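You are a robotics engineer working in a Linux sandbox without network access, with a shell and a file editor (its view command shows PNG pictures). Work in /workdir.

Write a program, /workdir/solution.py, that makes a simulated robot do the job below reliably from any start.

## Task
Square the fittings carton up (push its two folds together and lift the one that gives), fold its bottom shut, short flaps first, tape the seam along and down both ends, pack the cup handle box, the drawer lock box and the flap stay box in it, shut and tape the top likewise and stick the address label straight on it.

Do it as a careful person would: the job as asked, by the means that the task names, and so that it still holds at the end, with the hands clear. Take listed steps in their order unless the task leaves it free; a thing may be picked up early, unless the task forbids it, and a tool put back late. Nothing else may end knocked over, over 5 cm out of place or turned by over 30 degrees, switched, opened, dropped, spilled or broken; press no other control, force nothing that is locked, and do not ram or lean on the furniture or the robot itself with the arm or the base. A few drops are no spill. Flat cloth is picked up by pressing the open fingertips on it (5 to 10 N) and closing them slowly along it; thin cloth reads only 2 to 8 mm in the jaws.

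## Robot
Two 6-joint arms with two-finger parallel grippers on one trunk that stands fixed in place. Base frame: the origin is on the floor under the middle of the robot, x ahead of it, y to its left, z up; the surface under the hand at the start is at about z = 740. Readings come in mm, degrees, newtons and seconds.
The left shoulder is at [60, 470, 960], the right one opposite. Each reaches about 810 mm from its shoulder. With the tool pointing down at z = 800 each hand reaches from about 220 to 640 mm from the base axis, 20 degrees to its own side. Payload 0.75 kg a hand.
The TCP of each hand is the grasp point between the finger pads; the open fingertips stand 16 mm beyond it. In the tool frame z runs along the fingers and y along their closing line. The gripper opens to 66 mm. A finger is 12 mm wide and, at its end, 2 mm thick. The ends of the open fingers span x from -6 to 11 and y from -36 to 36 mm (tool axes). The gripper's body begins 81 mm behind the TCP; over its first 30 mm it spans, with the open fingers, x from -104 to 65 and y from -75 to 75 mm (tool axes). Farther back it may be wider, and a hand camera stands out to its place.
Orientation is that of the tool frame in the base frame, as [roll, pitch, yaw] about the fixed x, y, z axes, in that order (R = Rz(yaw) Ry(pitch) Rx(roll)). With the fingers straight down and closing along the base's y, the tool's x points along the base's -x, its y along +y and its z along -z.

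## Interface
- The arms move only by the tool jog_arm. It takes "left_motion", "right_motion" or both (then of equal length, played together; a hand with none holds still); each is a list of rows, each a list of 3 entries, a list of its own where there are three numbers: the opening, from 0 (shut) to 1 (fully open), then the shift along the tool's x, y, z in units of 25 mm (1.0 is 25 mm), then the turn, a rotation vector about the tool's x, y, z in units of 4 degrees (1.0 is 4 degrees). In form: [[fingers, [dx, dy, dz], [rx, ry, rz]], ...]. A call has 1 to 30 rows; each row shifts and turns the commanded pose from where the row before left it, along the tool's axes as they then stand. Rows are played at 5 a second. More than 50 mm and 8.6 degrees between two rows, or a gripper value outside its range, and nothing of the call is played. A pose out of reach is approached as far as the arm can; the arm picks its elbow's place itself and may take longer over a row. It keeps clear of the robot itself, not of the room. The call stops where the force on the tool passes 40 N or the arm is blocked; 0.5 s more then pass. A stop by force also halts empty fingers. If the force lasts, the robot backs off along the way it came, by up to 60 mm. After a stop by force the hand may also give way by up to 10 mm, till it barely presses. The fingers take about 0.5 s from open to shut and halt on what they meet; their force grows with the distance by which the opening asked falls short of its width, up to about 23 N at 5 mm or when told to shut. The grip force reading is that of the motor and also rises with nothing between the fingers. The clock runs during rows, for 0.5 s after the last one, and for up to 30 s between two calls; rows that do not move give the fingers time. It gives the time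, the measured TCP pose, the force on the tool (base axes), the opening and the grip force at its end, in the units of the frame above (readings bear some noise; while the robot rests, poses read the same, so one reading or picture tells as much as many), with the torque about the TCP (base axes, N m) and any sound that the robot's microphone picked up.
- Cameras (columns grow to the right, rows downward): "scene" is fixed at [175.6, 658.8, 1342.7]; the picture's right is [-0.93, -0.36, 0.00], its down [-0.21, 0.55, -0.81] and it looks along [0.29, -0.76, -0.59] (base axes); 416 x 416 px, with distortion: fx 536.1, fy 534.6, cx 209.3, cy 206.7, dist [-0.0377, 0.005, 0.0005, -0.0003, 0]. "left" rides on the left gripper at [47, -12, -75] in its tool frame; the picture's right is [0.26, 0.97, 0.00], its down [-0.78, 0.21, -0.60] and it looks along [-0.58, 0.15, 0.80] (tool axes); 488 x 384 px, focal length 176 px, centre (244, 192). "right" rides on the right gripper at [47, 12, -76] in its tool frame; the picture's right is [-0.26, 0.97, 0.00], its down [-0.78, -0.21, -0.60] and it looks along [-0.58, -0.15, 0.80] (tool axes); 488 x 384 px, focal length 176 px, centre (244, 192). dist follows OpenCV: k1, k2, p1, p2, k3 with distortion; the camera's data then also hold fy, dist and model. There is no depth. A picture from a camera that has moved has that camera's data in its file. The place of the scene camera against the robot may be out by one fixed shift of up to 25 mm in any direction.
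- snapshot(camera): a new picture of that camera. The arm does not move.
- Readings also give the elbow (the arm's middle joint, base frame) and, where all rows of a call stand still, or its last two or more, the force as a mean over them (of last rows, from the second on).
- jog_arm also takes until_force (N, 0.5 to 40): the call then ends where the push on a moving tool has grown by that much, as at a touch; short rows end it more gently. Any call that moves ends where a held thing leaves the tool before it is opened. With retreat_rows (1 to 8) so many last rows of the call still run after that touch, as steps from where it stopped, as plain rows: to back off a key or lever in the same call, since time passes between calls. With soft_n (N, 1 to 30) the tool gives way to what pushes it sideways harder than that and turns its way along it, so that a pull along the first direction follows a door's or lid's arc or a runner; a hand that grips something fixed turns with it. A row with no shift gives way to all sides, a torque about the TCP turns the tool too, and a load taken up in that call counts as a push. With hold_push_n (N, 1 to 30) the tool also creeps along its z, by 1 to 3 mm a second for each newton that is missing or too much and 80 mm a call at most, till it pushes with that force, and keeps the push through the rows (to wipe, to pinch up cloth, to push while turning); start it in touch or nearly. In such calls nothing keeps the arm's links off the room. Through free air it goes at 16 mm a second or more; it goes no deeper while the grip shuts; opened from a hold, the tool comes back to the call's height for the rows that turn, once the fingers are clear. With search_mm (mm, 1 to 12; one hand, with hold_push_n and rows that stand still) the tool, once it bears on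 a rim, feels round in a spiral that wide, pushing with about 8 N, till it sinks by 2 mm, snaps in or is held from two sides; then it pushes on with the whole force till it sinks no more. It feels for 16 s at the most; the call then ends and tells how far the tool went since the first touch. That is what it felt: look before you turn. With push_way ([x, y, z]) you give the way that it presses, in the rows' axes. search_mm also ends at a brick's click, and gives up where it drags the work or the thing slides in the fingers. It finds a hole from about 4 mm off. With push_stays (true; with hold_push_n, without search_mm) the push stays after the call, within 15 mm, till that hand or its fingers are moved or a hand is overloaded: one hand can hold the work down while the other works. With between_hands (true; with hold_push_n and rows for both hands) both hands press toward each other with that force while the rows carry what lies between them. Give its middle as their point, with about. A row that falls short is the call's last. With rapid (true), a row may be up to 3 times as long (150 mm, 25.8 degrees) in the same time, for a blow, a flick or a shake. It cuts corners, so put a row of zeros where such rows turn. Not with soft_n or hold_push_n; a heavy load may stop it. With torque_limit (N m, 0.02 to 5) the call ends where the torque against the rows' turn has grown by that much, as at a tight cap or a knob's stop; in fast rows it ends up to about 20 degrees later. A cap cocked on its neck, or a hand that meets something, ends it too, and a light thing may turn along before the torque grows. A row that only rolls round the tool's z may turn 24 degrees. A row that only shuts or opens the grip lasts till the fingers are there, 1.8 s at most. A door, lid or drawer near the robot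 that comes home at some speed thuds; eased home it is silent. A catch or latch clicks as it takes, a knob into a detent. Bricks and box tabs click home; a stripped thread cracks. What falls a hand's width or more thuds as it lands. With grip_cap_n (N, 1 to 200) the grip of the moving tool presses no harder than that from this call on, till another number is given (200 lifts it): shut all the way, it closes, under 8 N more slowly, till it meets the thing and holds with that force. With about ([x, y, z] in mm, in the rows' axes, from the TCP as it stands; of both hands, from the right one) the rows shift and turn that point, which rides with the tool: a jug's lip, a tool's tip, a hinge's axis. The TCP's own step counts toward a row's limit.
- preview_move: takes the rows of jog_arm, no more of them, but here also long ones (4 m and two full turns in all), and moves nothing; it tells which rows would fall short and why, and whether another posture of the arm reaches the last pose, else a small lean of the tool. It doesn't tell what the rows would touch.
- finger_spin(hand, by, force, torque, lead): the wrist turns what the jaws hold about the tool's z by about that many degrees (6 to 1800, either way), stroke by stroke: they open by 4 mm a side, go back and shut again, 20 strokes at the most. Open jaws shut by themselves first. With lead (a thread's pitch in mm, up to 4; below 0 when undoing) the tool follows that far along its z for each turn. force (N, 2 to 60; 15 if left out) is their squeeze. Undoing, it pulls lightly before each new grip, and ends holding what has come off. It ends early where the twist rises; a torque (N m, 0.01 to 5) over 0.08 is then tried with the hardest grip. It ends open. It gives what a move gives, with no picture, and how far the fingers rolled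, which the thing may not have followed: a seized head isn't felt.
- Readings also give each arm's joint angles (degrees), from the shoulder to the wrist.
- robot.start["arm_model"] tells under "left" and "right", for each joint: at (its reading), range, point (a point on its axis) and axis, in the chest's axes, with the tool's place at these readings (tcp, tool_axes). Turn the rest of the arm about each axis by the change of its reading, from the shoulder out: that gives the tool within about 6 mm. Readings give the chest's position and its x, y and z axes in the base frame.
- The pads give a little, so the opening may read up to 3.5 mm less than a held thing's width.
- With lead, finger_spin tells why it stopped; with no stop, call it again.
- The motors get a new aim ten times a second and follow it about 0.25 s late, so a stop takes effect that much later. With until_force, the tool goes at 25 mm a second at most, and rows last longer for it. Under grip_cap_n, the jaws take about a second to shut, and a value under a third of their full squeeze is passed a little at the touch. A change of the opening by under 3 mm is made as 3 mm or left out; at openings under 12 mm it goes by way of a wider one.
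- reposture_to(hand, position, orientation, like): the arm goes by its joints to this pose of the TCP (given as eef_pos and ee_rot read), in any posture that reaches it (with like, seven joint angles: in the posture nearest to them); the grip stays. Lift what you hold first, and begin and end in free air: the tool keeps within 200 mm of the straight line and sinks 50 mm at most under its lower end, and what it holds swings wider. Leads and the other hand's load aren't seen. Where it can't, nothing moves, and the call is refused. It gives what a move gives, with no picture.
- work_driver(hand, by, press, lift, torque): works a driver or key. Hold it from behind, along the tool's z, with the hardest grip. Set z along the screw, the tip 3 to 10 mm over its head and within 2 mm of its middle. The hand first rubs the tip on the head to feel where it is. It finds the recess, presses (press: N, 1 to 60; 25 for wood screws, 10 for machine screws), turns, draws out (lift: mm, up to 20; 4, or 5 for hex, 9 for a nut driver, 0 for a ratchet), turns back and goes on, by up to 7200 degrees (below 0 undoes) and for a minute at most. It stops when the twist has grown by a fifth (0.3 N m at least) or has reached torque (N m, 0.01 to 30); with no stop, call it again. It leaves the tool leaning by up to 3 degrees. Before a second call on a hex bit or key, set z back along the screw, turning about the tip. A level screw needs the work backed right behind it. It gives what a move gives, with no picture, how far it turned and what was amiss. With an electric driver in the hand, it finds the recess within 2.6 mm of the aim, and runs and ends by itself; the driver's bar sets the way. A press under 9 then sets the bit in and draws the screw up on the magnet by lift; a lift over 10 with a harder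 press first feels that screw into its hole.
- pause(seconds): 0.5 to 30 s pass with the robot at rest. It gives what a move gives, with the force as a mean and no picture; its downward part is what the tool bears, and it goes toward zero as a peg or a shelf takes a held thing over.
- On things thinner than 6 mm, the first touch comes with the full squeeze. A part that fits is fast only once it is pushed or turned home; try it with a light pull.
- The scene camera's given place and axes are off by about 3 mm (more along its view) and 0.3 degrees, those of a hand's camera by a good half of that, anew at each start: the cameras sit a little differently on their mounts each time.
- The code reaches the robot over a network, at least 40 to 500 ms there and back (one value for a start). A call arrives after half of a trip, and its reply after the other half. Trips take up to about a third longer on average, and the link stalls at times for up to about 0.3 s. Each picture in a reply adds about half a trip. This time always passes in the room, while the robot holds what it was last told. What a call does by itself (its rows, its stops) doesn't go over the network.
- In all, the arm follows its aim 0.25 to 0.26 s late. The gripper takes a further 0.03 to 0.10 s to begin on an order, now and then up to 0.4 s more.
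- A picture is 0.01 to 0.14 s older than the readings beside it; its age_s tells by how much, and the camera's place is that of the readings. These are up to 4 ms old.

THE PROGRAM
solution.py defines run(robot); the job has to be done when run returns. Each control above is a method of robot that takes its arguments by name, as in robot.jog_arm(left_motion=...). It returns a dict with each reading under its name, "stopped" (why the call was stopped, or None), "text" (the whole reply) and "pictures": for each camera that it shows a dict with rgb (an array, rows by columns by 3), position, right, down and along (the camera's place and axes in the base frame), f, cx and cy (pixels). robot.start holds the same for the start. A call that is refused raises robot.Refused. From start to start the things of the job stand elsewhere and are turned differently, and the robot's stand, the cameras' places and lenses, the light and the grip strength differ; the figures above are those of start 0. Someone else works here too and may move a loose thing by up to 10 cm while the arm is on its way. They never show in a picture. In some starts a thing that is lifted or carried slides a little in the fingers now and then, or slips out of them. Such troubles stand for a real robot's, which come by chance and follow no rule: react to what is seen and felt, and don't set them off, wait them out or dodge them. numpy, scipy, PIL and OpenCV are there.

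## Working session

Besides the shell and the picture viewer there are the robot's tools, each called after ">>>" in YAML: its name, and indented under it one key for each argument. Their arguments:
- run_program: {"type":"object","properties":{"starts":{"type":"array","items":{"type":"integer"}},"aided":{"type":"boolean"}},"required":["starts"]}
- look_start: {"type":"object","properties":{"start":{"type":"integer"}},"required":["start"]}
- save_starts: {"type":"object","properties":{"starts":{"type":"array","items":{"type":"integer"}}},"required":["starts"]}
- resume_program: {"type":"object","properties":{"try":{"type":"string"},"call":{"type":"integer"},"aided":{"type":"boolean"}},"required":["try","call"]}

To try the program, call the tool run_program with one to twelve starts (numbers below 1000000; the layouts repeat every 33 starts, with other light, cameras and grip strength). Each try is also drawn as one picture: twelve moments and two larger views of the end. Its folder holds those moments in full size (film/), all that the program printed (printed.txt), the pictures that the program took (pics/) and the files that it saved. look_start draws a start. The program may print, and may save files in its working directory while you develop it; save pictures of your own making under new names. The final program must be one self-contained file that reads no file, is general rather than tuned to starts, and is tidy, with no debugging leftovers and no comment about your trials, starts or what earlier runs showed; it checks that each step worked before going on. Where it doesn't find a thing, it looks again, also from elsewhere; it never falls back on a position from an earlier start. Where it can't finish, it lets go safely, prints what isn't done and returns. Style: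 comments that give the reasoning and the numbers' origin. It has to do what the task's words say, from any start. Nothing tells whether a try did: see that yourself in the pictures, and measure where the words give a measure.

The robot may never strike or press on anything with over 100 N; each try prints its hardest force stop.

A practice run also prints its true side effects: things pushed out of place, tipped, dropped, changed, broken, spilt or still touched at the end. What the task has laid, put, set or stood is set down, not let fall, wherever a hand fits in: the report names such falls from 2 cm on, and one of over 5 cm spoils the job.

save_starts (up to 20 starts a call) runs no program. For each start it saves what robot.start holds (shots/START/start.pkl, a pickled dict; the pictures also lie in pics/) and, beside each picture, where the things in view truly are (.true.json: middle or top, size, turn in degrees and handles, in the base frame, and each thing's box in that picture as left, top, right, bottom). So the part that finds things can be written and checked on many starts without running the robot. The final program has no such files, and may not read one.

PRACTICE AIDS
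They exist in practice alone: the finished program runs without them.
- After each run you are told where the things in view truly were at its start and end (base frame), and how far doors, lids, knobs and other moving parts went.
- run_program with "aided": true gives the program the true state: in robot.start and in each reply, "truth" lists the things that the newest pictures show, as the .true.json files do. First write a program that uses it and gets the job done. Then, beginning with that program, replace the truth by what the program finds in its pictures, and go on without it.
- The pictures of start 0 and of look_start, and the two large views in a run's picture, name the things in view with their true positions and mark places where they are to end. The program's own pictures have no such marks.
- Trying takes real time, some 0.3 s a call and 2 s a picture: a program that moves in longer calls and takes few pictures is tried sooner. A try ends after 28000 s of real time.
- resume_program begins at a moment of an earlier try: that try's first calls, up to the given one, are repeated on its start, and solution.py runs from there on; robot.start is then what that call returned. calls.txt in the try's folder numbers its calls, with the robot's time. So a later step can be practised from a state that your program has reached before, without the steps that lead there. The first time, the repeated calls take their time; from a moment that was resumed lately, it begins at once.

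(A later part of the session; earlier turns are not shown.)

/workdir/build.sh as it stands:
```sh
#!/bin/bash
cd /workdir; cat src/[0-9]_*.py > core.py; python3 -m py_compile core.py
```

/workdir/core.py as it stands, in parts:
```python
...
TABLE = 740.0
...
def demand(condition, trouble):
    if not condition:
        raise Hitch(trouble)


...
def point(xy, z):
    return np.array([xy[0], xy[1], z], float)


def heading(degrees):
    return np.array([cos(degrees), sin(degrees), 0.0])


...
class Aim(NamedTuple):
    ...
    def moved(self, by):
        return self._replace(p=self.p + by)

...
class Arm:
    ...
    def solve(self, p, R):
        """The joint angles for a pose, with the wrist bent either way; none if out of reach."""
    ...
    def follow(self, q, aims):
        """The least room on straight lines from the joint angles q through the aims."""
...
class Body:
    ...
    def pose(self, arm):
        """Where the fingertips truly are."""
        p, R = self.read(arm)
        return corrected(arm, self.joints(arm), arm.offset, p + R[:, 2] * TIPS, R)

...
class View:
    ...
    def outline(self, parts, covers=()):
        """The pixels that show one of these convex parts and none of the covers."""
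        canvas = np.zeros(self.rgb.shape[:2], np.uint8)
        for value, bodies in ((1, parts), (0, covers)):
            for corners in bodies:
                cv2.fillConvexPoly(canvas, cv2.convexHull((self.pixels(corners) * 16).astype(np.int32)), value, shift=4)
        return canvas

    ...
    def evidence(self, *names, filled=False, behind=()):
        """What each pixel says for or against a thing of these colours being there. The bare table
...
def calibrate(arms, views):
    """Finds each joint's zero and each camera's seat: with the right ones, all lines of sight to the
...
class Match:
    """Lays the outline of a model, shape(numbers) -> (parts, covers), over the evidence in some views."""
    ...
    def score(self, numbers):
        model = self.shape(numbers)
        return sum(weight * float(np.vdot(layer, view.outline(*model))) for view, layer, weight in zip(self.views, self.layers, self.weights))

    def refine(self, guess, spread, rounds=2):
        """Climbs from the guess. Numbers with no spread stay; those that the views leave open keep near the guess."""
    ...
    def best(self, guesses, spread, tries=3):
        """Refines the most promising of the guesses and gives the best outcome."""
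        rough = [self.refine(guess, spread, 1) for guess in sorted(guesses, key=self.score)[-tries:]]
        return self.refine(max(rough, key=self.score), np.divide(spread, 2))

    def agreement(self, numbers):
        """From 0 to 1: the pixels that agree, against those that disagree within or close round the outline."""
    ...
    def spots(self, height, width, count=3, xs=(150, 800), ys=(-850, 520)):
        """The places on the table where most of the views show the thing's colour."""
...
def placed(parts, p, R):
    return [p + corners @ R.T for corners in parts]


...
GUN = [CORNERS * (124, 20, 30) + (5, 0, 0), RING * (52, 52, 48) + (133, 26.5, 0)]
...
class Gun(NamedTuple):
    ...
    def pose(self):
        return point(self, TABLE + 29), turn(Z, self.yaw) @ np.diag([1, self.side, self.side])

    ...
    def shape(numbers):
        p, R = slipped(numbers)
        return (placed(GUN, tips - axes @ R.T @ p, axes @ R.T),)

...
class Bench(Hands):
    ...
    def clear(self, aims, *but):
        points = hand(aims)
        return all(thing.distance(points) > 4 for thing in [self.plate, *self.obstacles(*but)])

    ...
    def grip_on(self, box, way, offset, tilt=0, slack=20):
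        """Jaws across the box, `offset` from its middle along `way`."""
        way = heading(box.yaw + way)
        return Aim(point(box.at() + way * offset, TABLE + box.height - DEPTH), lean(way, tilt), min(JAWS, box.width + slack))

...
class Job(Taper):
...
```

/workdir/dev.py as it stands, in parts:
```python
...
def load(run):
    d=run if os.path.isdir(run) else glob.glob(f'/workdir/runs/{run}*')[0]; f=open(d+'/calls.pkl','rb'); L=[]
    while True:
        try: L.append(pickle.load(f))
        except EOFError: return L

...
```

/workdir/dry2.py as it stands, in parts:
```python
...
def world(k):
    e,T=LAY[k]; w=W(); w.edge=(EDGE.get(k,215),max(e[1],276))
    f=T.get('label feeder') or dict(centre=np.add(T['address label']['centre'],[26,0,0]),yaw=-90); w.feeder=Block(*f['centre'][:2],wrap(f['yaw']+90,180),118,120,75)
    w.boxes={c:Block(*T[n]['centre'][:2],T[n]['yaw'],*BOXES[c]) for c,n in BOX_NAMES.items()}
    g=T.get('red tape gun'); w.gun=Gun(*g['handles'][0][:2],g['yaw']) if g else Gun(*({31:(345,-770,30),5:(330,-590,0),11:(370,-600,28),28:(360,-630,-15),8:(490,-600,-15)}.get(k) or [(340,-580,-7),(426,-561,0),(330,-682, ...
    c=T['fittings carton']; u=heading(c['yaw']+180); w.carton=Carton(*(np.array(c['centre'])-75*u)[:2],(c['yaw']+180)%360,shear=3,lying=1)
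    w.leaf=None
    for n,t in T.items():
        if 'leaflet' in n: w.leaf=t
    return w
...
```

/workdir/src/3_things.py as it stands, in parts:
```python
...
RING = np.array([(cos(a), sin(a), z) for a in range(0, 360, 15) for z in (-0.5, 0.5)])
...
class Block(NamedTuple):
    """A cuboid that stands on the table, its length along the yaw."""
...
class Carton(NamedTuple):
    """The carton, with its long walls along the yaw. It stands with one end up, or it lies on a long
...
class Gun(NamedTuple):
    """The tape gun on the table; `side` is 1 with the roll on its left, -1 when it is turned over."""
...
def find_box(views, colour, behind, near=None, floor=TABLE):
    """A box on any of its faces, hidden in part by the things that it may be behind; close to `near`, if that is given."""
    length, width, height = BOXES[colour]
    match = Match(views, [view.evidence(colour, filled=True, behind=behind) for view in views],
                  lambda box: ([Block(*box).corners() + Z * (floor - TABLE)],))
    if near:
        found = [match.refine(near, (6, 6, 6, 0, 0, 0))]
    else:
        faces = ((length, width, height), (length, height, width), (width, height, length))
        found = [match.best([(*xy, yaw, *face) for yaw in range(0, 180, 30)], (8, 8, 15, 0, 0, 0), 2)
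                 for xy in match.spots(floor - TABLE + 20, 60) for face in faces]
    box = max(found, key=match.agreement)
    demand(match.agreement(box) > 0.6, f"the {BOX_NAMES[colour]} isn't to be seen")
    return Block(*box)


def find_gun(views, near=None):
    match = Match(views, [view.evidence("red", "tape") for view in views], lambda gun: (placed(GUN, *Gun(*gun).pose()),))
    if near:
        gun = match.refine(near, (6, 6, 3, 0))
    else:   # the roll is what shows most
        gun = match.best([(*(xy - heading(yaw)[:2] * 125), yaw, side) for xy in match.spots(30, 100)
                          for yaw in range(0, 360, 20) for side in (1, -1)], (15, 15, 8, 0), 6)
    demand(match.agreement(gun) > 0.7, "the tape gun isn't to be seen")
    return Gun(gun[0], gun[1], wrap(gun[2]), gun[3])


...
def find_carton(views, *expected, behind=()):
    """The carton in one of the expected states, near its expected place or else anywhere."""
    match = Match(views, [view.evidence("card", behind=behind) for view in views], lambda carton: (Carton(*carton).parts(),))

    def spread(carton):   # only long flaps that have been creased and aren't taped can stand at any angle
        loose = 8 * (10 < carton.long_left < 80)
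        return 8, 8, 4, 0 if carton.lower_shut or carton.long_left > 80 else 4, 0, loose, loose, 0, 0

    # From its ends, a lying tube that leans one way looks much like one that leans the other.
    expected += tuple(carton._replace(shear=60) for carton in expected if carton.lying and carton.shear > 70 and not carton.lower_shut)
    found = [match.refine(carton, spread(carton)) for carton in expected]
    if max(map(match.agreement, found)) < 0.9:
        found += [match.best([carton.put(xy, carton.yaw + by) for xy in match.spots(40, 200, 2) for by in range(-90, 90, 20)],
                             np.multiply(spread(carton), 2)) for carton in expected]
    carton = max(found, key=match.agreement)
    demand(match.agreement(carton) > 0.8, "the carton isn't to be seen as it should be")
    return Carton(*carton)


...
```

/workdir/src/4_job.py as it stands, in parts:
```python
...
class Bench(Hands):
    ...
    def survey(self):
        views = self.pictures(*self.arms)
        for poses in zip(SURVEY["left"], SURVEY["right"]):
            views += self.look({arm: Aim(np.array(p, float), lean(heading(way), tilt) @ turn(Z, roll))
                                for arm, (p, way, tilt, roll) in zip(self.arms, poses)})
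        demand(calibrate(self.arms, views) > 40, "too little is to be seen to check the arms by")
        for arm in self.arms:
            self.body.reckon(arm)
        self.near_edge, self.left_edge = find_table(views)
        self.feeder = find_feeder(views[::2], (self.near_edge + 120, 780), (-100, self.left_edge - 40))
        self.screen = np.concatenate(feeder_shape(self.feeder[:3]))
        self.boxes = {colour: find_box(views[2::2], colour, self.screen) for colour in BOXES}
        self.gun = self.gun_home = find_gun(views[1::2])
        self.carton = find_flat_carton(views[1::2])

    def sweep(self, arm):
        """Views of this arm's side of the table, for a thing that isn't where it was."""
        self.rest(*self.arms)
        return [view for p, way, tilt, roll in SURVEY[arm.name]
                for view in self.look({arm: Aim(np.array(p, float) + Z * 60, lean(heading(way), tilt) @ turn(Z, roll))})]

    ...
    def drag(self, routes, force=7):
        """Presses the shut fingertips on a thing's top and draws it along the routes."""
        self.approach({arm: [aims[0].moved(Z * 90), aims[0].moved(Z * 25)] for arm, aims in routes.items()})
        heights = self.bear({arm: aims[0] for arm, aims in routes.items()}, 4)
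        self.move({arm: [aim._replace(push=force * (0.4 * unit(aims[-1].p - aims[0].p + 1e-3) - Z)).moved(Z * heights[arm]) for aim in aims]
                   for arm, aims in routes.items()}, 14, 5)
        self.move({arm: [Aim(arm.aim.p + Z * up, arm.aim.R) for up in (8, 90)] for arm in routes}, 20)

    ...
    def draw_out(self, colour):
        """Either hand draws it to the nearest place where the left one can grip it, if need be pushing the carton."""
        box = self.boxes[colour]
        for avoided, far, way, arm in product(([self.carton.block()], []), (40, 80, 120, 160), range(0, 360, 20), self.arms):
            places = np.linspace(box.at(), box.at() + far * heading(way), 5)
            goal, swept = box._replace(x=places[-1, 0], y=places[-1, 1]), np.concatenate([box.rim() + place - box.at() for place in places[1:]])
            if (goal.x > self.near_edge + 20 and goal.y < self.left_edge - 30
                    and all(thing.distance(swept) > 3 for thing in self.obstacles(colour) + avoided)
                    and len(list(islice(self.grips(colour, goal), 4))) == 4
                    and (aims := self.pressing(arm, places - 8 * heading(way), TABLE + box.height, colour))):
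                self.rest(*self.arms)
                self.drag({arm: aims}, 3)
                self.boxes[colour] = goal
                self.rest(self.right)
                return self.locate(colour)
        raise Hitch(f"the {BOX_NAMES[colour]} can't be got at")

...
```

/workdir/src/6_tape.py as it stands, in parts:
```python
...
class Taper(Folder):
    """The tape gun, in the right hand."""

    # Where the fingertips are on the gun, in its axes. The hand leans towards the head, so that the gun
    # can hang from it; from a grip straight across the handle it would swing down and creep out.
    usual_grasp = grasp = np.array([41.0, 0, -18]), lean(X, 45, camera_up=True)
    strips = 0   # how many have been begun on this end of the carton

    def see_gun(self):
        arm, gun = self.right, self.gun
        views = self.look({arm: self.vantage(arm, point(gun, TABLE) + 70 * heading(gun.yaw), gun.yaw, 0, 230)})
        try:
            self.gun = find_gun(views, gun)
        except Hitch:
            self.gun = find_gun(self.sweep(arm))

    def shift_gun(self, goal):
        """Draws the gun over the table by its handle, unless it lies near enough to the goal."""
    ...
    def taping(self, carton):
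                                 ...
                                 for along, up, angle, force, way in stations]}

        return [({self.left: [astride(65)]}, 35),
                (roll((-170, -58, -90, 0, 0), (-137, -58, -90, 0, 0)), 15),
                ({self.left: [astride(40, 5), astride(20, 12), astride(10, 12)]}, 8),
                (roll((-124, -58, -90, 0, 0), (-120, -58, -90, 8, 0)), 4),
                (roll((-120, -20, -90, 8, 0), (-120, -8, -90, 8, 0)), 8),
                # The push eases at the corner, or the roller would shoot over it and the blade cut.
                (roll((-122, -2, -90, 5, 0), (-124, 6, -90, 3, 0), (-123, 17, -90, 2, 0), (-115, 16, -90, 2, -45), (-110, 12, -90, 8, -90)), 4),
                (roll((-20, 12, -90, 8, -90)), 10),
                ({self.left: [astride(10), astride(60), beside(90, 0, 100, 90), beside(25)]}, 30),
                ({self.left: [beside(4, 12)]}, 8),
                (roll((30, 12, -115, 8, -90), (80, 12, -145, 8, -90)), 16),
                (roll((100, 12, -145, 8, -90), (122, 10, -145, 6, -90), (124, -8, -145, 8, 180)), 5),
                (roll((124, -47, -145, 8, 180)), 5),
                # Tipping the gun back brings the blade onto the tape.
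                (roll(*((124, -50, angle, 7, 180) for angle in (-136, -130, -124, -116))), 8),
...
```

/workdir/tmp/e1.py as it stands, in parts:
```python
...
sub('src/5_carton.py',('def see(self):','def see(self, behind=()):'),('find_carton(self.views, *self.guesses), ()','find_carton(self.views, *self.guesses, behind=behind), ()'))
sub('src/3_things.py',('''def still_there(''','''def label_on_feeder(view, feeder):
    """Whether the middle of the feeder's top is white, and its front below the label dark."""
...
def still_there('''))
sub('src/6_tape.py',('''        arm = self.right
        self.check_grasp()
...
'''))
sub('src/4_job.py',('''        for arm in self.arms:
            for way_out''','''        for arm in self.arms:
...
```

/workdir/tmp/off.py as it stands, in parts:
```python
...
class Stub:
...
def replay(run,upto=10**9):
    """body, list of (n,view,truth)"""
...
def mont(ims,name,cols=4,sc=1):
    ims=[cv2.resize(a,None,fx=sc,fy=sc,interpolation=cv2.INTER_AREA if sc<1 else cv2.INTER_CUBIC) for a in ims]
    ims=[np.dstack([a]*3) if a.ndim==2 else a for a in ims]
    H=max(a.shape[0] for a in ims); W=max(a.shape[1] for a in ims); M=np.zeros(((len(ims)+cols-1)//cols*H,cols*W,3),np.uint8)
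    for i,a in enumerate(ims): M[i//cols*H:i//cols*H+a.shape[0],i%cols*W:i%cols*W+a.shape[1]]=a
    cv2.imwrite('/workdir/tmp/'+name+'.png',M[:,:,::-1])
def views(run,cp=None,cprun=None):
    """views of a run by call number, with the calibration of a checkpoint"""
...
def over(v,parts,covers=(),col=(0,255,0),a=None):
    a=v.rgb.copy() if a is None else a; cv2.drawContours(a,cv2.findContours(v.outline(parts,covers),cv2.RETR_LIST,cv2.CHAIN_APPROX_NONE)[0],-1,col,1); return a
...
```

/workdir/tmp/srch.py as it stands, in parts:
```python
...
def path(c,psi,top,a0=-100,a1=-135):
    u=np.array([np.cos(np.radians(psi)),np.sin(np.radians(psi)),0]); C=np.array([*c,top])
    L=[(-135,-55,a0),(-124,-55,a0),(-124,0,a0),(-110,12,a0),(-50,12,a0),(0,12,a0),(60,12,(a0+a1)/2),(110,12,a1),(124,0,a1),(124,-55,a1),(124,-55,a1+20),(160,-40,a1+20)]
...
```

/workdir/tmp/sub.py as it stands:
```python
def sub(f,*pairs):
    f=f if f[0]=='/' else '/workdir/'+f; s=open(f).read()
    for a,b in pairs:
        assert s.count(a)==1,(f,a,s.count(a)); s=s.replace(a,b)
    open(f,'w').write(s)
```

```bash
cd /workdir; cat > tmp/ed1.py <<'E'
import sys; sys.path.insert(0,'/workdir/tmp')
from sub import sub
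sub('src/3_things.py',
('''    box = max(found, key=match.agreement)
    demand(match.agreement(box) > 0.6''','''    # Seen aslant, a box on its side has nearly the outline of a flat one, which is by far the likelier.
    box = max(found, key=lambda box: match.score(box) * (1.06 if box[5] == height else 1))
    demand(match.agreement(box) > 0.6'''),
('''    else:   # the roll is what shows most
        gun = match.best([(*(xy - heading(yaw)[:2] * 125), yaw, side) for xy in match.spots(30, 100)
                          for yaw in range(0, 360, 20) for side in (1, -1)], (15, 15, 8, 0), 6)
''','''    else:   # the roll is what shows most
        gun = max((match.best([(*(xy - heading(yaw)[:2] * 125), yaw, side) for xy in match.spots(30, 100)
                               for yaw in range(0, 360, 10)], (15, 15, 8, 0), 5) for side in (1, -1)), key=match.agreement)
'''),
('''    carton = max(found, key=match.agreement)
    demand(match.agreement(carton) > 0.8, "the carton isn't to be seen as it should be")
    return Carton(*carton)
''','''    carton = Carton(*max(found, key=match.agreement))
    if carton.long_left + carton.long_right > 135:   # loose flaps don't stay as low as that
        carton = carton._replace(long_left=90, long_right=90)
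        carton = Carton(*match.refine(carton, spread(carton)))
    demand(match.agreement(carton) > 0.8, "the carton isn't to be seen as it should be")
    return carton
'''))
sub('src/6_tape.py',
('''(-115, 16, -90, 2, -45), (-110, 12, -90, 8, -90)), 4),''','''(-113, 16, -90, 2, -45), (-100, 12, -90, 8, -90)), 4),'''))
E
python3 tmp/ed1.py; ./build.sh; cd tmp; cat > g1.py <<'E'
import sys; sys.path.insert(0,'/workdir/tmp')
from off import *
for run in ('083_start143','083_start144'):
    b,V=replay(run,20); calibrate(b.arms,V[:14]); t=time.time(); print(find_gun(V[1:14:2]),time.time()-t)
J=Job(Stub(dev.load('083_start142')[0][3])); J.near_edge,J.left_edge=320,595; J.feeder=Block(662,298,34,118,120,75); J.gun=Gun(529,-517,26)
J.boxes={'red':Block(667,103,135,90,45,35),'blue':Block(364,365,90,85,52,40),'green':Block(445,275,16,100,55,42)}; J.carton=Carton(480,-125,102,2,lying=1)
for tilt in (20,35,45,55,65):
  for off in (0,-20):
    a=J.grip_on(J.boxes['red'],180,off,tilt); print(tilt,off,J.clear([a],'red'),[round(J.left.follow(q,[a])) if np.isfinite(J.left.follow(q,[a])) else None for q in J.left.solve(*a.moved(Z*120)[:2])],end=' | ')
E
python3 g1.py
```

```text
Gun(x=np.float64(504.30070124663354), y=np.float64(-604.85570184213), yaw=np.float64(96.82750432303754), side=np.float64(1.0)) 0.7076725959777832
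Gun(x=np.float64(425.60912344885315), y=np.float64(-623.4762920039117), yaw=np.float64(41.39383293569409), side=np.float64(-1.0)) 0.9189605712890625
20 0 True [] | 20 -20 True [] | 35 0 False [1, 1] | 35 -20 False [7, 7] | 45 0 False [6, 6] | 45 -20 False [11, 11] | 55 0 False [7, 7] | 55 -20 False [8, 8] | 65 0 False [6, 6] | 65 -20 False [9, 9] | 
```

```bash
cd /workdir/tmp; cat > g1.py <<'E'
import sys; sys.path.insert(0,'/workdir/tmp')
from off import *
ims=[]
for run,t in (('083_start143',(361,-564,32)),('083_start144',(430,-628,23))):
    b,V=replay(run,20); calibrate(b.arms,V[:14]); vs=V[1:14:2]
    m=Match(vs,[view.evidence("red","tape") for view in vs],lambda gun:(placed(GUN,*Gun(*gun).pose()),))
    g=m.refine((*t,1),(6,6,3,0)); print(g,m.score(g),m.agreement(g)); h=find_gun(vs); print(np.round(h),m.score(h),m.agreement(h),m.spots(30,100))
    for v,l in zip(vs,m.layers):
        if v.outline(*m.shape(g)).sum()>300: ims.append(over(v,*m.shape(h),col=(0,0,255),a=over(v,*m.shape(g))))
mont(ims[:8],'a',4,0.65)
E
python3 g1.py
```

```text
[ 364.1 -567.3   31.5    1. ] 19817.726318359375 0.9620241191771104
[ 504. -605.   97.    1.] 16416.3779296875 0.9158449418270986 [array([ 465., -465.]), array([ 405., -545.]), array([ 650., -175.])]
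[ 430.6 -631.3   23.     1. ] 13534.036911010742 0.9376136899548608
[ 426. -623.   41.   -1.] 13123.340270996094 0.9100702883794258 [array([ 565., -555.]), array([ 405., -640.]), array([445.,  -5.])]
```

View /workdir/tmp/a.png

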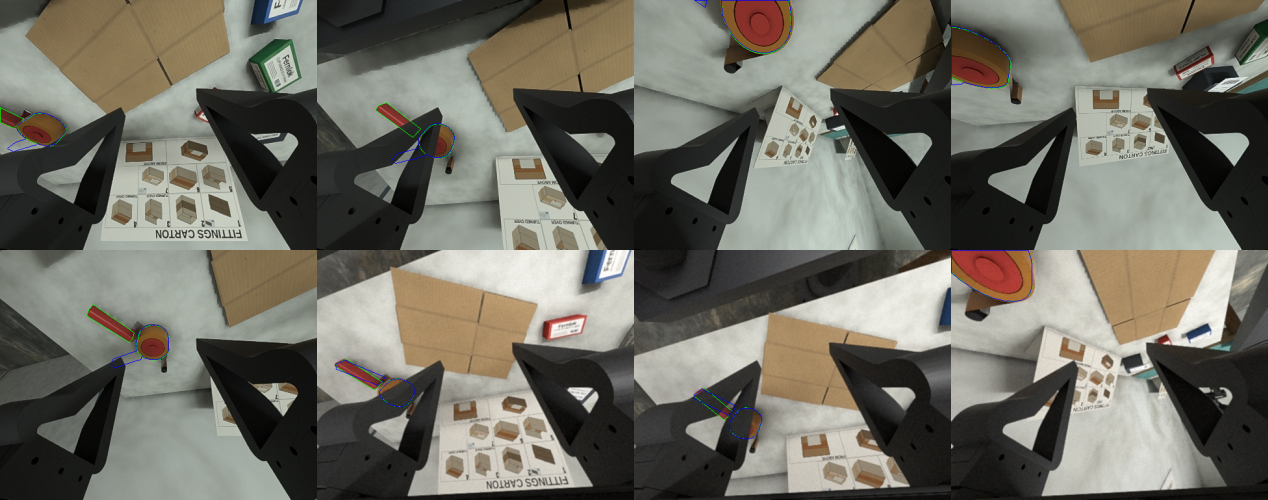

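```bash
cd /workdir; cat > tmp/ed1.py <<'E'
import sys; sys.path.insert(0,'/workdir/tmp')
from sub import sub
sub('src/3_things.py',
('''    else:   # the roll is what shows most
        gun = max((match.best([(*(xy - heading(yaw)[:2] * 125), yaw, side) for xy in match.spots(30, 100)
                               for yaw in range(0, 360, 10)], (15, 15, 8, 0), 5) for side in (1, -1)), key=match.agreement)
''','''    else:   # the roll shows most: the rest is swung round it
        roll = Match(views, match.layers, lambda xy: ([RING * (52, 52, 48) + point(xy, TABLE + 29)],))
        xy = roll.best(roll.spots(30, 100), (15, 15))
        gun = max((match.best([(*(xy - (Gun(0, 0, yaw, side).pose()[1] @ GUN[1].mean(0))[:2]), yaw, side) for yaw in range(0, 360, 4)],
                              (6, 6, 3, 0), 2) for side in (1, -1)), key=match.score)
'''))
E
python3 tmp/ed1.py; ./build.sh; cd tmp; cat > g1.py <<'E'
import sys; sys.path.insert(0,'/workdir/tmp')
from off import *
for d in sorted(glob.glob('/workdir/runs/08[123]_*')):
    run=d.split('/')[-1]
    b,V=replay(run,20); calibrate(b.arms,V[:14]); vs=V[1:14:2]; t=V[13].truth.get('red tape gun')
    m=Match(vs,[view.evidence("red","tape") for view in vs],lambda gun:(placed(GUN,*Gun(*gun).pose()),))
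    h=find_gun(vs); print(run[-3:],np.round(h),round(m.agreement(h),2),t and (t['handles'][0][:2],t['yaw']))
E
python3 g1.py
```

```text
133 [ 428. -598.   18.    1.] 0.93 ([430.0, -593.0], 17.0)
134 [ 325. -589.   -6.    1.] 0.93 ([328.0, -591.0], -6.0)
135 [ 337. -605.   -7.    1.] 0.93 ([334.0, -604.0], -7.0)
136 [ 374. -595.   10.    1.] 0.94 ([365.0, -599.0], 10.0)
137 [ 303. -597.    9.    1.] 0.94 ([319.0, -592.0], 11.0)
138 [ 324. -552.   17.    1.] 0.95 ([328.0, -550.0], 18.0)
139 [ 308. -652.    9.    1.] 0.93 ([315.0, -649.0], 10.0)
140 [ 442. -550.  -13.    1.] 0.93 ([438.0, -547.0], -13.0)
141 [ 330. -645.   12.    1.] 0.91 ([326.0, -644.0], 13.0)
142 [ 529. -517.   27.    1.] 0.94 ([524.0, -516.0], 27.0)
143 [ 364. -567.   32.    1.] 0.96 ([361.0, -564.0], 32.0)
144 [ 431. -631.   23.    1.] 0.94 ([430.0, -628.0], 23.0)
```

```bash
cd /workdir; cat > tmp/ed1.py <<'E'
import sys; sys.path.insert(0,'/workdir/tmp')
from sub import sub
sub('src/4_job.py',
("self.drag({arm: aims}, 3)","self.drag({arm: aims}, 8)"),
("self.gun = self.gun_home = find_gun(views[1::2])","self.gun = find_gun(views[1::2])"))
sub('src/6_tape.py',
('''            self.gun = find_gun(self.sweep(arm))
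''','''            self.gun = find_gun(self.sweep(arm))
        self.gun_home = self.gun_home or self.gun
'''),
('''    strips = 0   # how many have been begun on this end of the carton
''','''    strips = 0        # how many have been begun on this end of the carton
    gun_home = None   # where it lay before it was first touched
'''))
E
python3 tmp/ed1.py; ./build.sh; cat > solution.py <<'E'
import sys; sys.path.insert(0,'/workdir')
import dev
def run(robot): dev.run(robot,maxh=4)
E
```

```text
(no output)
```

>>> run_program:
  starts: [142,141]
  aided: true

```text
start 142: the program ran to its end; ended at 994 s after 532 calls; force stops 0; side effects: none; picture: runs/084_start142/film.png
truly, at the start (base frame, mm): fittings carton middle [459.0, -52.0, 742.0], turned -78.0 degrees; cup handle box middle [440.0, 275.0, 761.0], turned -164.0 degrees; fittings carton inside top [416.0, -62.0, 818.0], turned -78.0 degrees; drawer lock box middle [477.0, 159.0, 760.0], turned 131.0 degrees; flap stay box middle [598.0, 137.0, 757.0], turned -45.0 degrees; address label middle [632.0, 284.0, 815.0], turned -55.0 degrees; fittings carton left bottom flap middle [369.0, -36.0, 748.0], turned to 0.0 degrees (shut 90.0, open 0.0); fittings carton front bottom flap middle [372.0, -71.0, 742.0], turned to 0.0 degrees (shut 90.0, open 0.0); fittings carton back bottom flap middle [403.0, -217.0, 751.0], turned to 0.0 degrees (shut 90.0, open 0.0); fittings carton left wall middle [452.0, -18.0, 748.0], turned to 2.0 degrees (shut 90.0, open 0.0); fittings carton right bottom flap middle [415.0, -251.0, 744.0], turned to -0.0 degrees (shut 90.0, open 0.0); fittings carton back wall middle [490.0, -199.0, 751.0], turned to 178.0 degrees (shut 90.0, open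 0.0); fittings carton right wall middle [498.0, -233.0, 744.0], turned to 2.0 degrees (shut 90.0, open 0.0); fittings carton left top flap middle [535.0, 0.0, 748.0], turned to 0.0 degrees (shut 90.0, open 0.0); fittings carton front top flap middle [546.0, -34.0, 742.0], turned to 0.0 degrees (shut 90.0, open 0.0); fittings carton back top flap middle [577.0, -180.0, 751.0], turned to 0.0 degrees (shut 90.0, open 0.0)
truly, at the end (base frame, mm): fittings carton middle [451.0, -63.0, 792.0], turned -38.0 degrees; address label middle [418.0, -95.0, 845.0], turned -128.0 degrees; fittings carton back top flap middle [382.0, -156.0, 843.0], turned to 90.0 degrees (shut 90.0, open 0.0); fittings carton back wall middle [359.0, -186.0, 792.0], turned to 91.4 degrees (shut 90.0, open 0.0); fittings carton right top flap middle [462.0, -171.0, 839.0], turned to 90.0 degrees (shut 90.0, open 0.0); fittings carton right wall middle [493.0, -194.0, 792.0], turned to 88.6 degrees (shut 90.0, open 0.0); red tape gun middle [601.0, -461.0, 769.0], turned 26.0 degrees; fittings carton left top flap middle [348.0, -79.0, 839.0], turned to 90.0 degrees (shut 90.0, open 0.0); fittings carton front top flap middle [427.0, -93.0, 843.0], turned to 90.3 degrees (shut 90.0, open 0.0); label feeder middle [654.0, 299.0, 777.0], turned -55.0 degrees; fittings carton left wall middle [317.0, -56.0, 792.0], turned to 88.6 degrees (shut 90.0, open 0.0)
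truly, parts that move: fittings carton left bottom flap turns from 90 (shut) to 0 (open) degrees: 0 at the start, 0 to 161 on the way, 89.7 at the end; fittings carton front bottom flap turns from 90 (shut) to 0 (open) degrees: 0 at the start, -1.5 to 90.3 on the way, 90 at the end; fittings carton back bottom flap turns from 90 (shut) to 0 (open) degrees: 0 at the start, -1.5 to 90.3 on the way, 90 at the end; fittings carton left wall turns from 90 (shut) to 0 (open) degrees: 2 at the start, 2 to 135 on the way, 88.6 at the end; fittings carton right bottom flap turns from 90 (shut) to 0 (open) degrees: -0 at the start, -0 to 161.2 on the way, 89.7 at the end; fittings carton back wall turns from 90 (shut) to 0 (open) degrees: 178 at the start, 45 to 178 on the way, 91.4 at the end; fittings carton right wall turns from 90 (shut) to 0 (open) degrees: 2 at the start, 2 to 135 on the way, 88.6 at the end; fittings carton left top flap turns from 90 (shut) to 0 (open) degrees: 0 at the start, 0 to 161 on the way, 90 at the end

start 141: the program ran to its end; ended at 951 s after 545 calls; force stops 0; side effects: none; picture: runs/084_start141/film.png
truly, at the start (base frame, mm): cup handle box middle [390.0, 71.0, 761.0], turned 95.0 degrees; fittings carton inside top [465.0, -261.0, 818.0], turned -104.0 degrees; drawer lock box middle [340.0, -53.0, 760.0], turned -122.0 degrees; flap stay box middle [460.0, -72.0, 757.0], turned -169.0 degrees; address label middle [569.0, 120.0, 815.0], turned -75.0 degrees; fittings carton left bottom flap middle [434.0, -218.0, 748.0], turned to 0.0 degrees (shut 90.0, open 0.0); fittings carton front bottom flap middle [422.0, -251.0, 742.0], turned to 0.0 degrees (shut 90.0, open 0.0); fittings carton back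 bottom flap middle [386.0, -397.0, 751.0], turned to 0.0 degrees (shut 90.0, open 0.0); fittings carton left wall middle [516.0, -238.0, 748.0], turned to 2.0 degrees (shut 90.0, open 0.0); fittings carton right bottom flap middle [382.0, -432.0, 744.0], turned to -0.0 degrees (shut 90.0, open 0.0); fittings carton back wall middle [473.0, -418.0, 751.0], turned to 178.0 degrees (shut 90.0, open 0.0); fittings carton right wall middle [464.0, -452.0, 744.0], turned to 2.0 degrees (shut 90.0, open 0.0); fittings carton left top flap middle [599.0, -258.0, 748.0], turned to 0.0 degrees (shut 90.0, open 0.0); fittings carton front top flap middle [594.0, -293.0, 742.0], turned to 0.0 degrees (shut 90.0, open 0.0); fittings carton back top flap middle [559.0, -439.0, 751.0], turned to 0.0 degrees (shut 90.0, open 0.0); fittings carton right top flap middle [547.0, -472.0, 744.0], turned to -0.0 degrees (shut 90.0, open 0.0)
truly, at the end (base frame, mm): fittings carton middle [404.0, -71.0, 792.0], turned -39.0 degrees; address label middle [371.0, -99.0, 845.0], turned -129.0 degrees; red tape gun middle [411.0, -603.0, 769.0], turned 13.0 degrees; fittings carton back top flap middle [332.0, -162.0, 843.0], turned to 90.1 degrees (shut 90.0, open 0.0); fittings carton right top flap middle [412.0, -178.0, 838.0], turned to 91.6 degrees (shut 90.0, open 0.0); fittings carton back wall middle [307.0, -191.0, 792.0], turned to 90.9 degrees (shut 90.0, open 0.0); fittings carton right wall middle [442.0, -202.0, 792.0], turned to 89.1 degrees (shut 90.0, open 0.0); fittings carton front top flap middle [379.0, -101.0, 843.0], turned to 90.1 degrees (shut 90.0, open 0.0); fittings carton left top flap middle [299.0, -84.0, 839.0], turned to 90.2 degrees (shut 90.0, open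 0.0); label feeder middle [594.0, 127.0, 777.0], turned -75.0 degrees
truly, parts that move: fittings carton left bottom flap turns from 90 (shut) to 0 (open) degrees: 0 at the start, 0 to 162.2 on the way, 89.7 at the end; fittings carton front bottom flap turns from 90 (shut) to 0 (open) degrees: 0 at the start, -0.8 to 90.4 on the way, 90 at the end; fittings carton back bottom flap turns from 90 (shut) to 0 (open) degrees: 0 at the start, 0 to 90.4 on the way, 90 at the end; fittings carton left wall turns from 90 (shut) to 0 (open) degrees: 2 at the start, 2 to 135 on the way, 89.1 at the end; fittings carton right bottom flap turns from 90 (shut) to 0 (open) degrees: -0 at the start, -0 to 163.5 on the way, 89.7 at the end; fittings carton back wall turns from 90 (shut) to 0 (open) degrees: 178 at the start, 45 to 178 on the way, 90.9 at the end; fittings carton right wall turns from 90 (shut) to 0 (open) degrees: 2 at the start, 2 to 135 on the way, 89.1 at the end; fittings carton left top flap turns from 90 (shut) to 0 (open) degrees: 0 at the start, 0 to 161.3 on the way, 90.2 at the end
```

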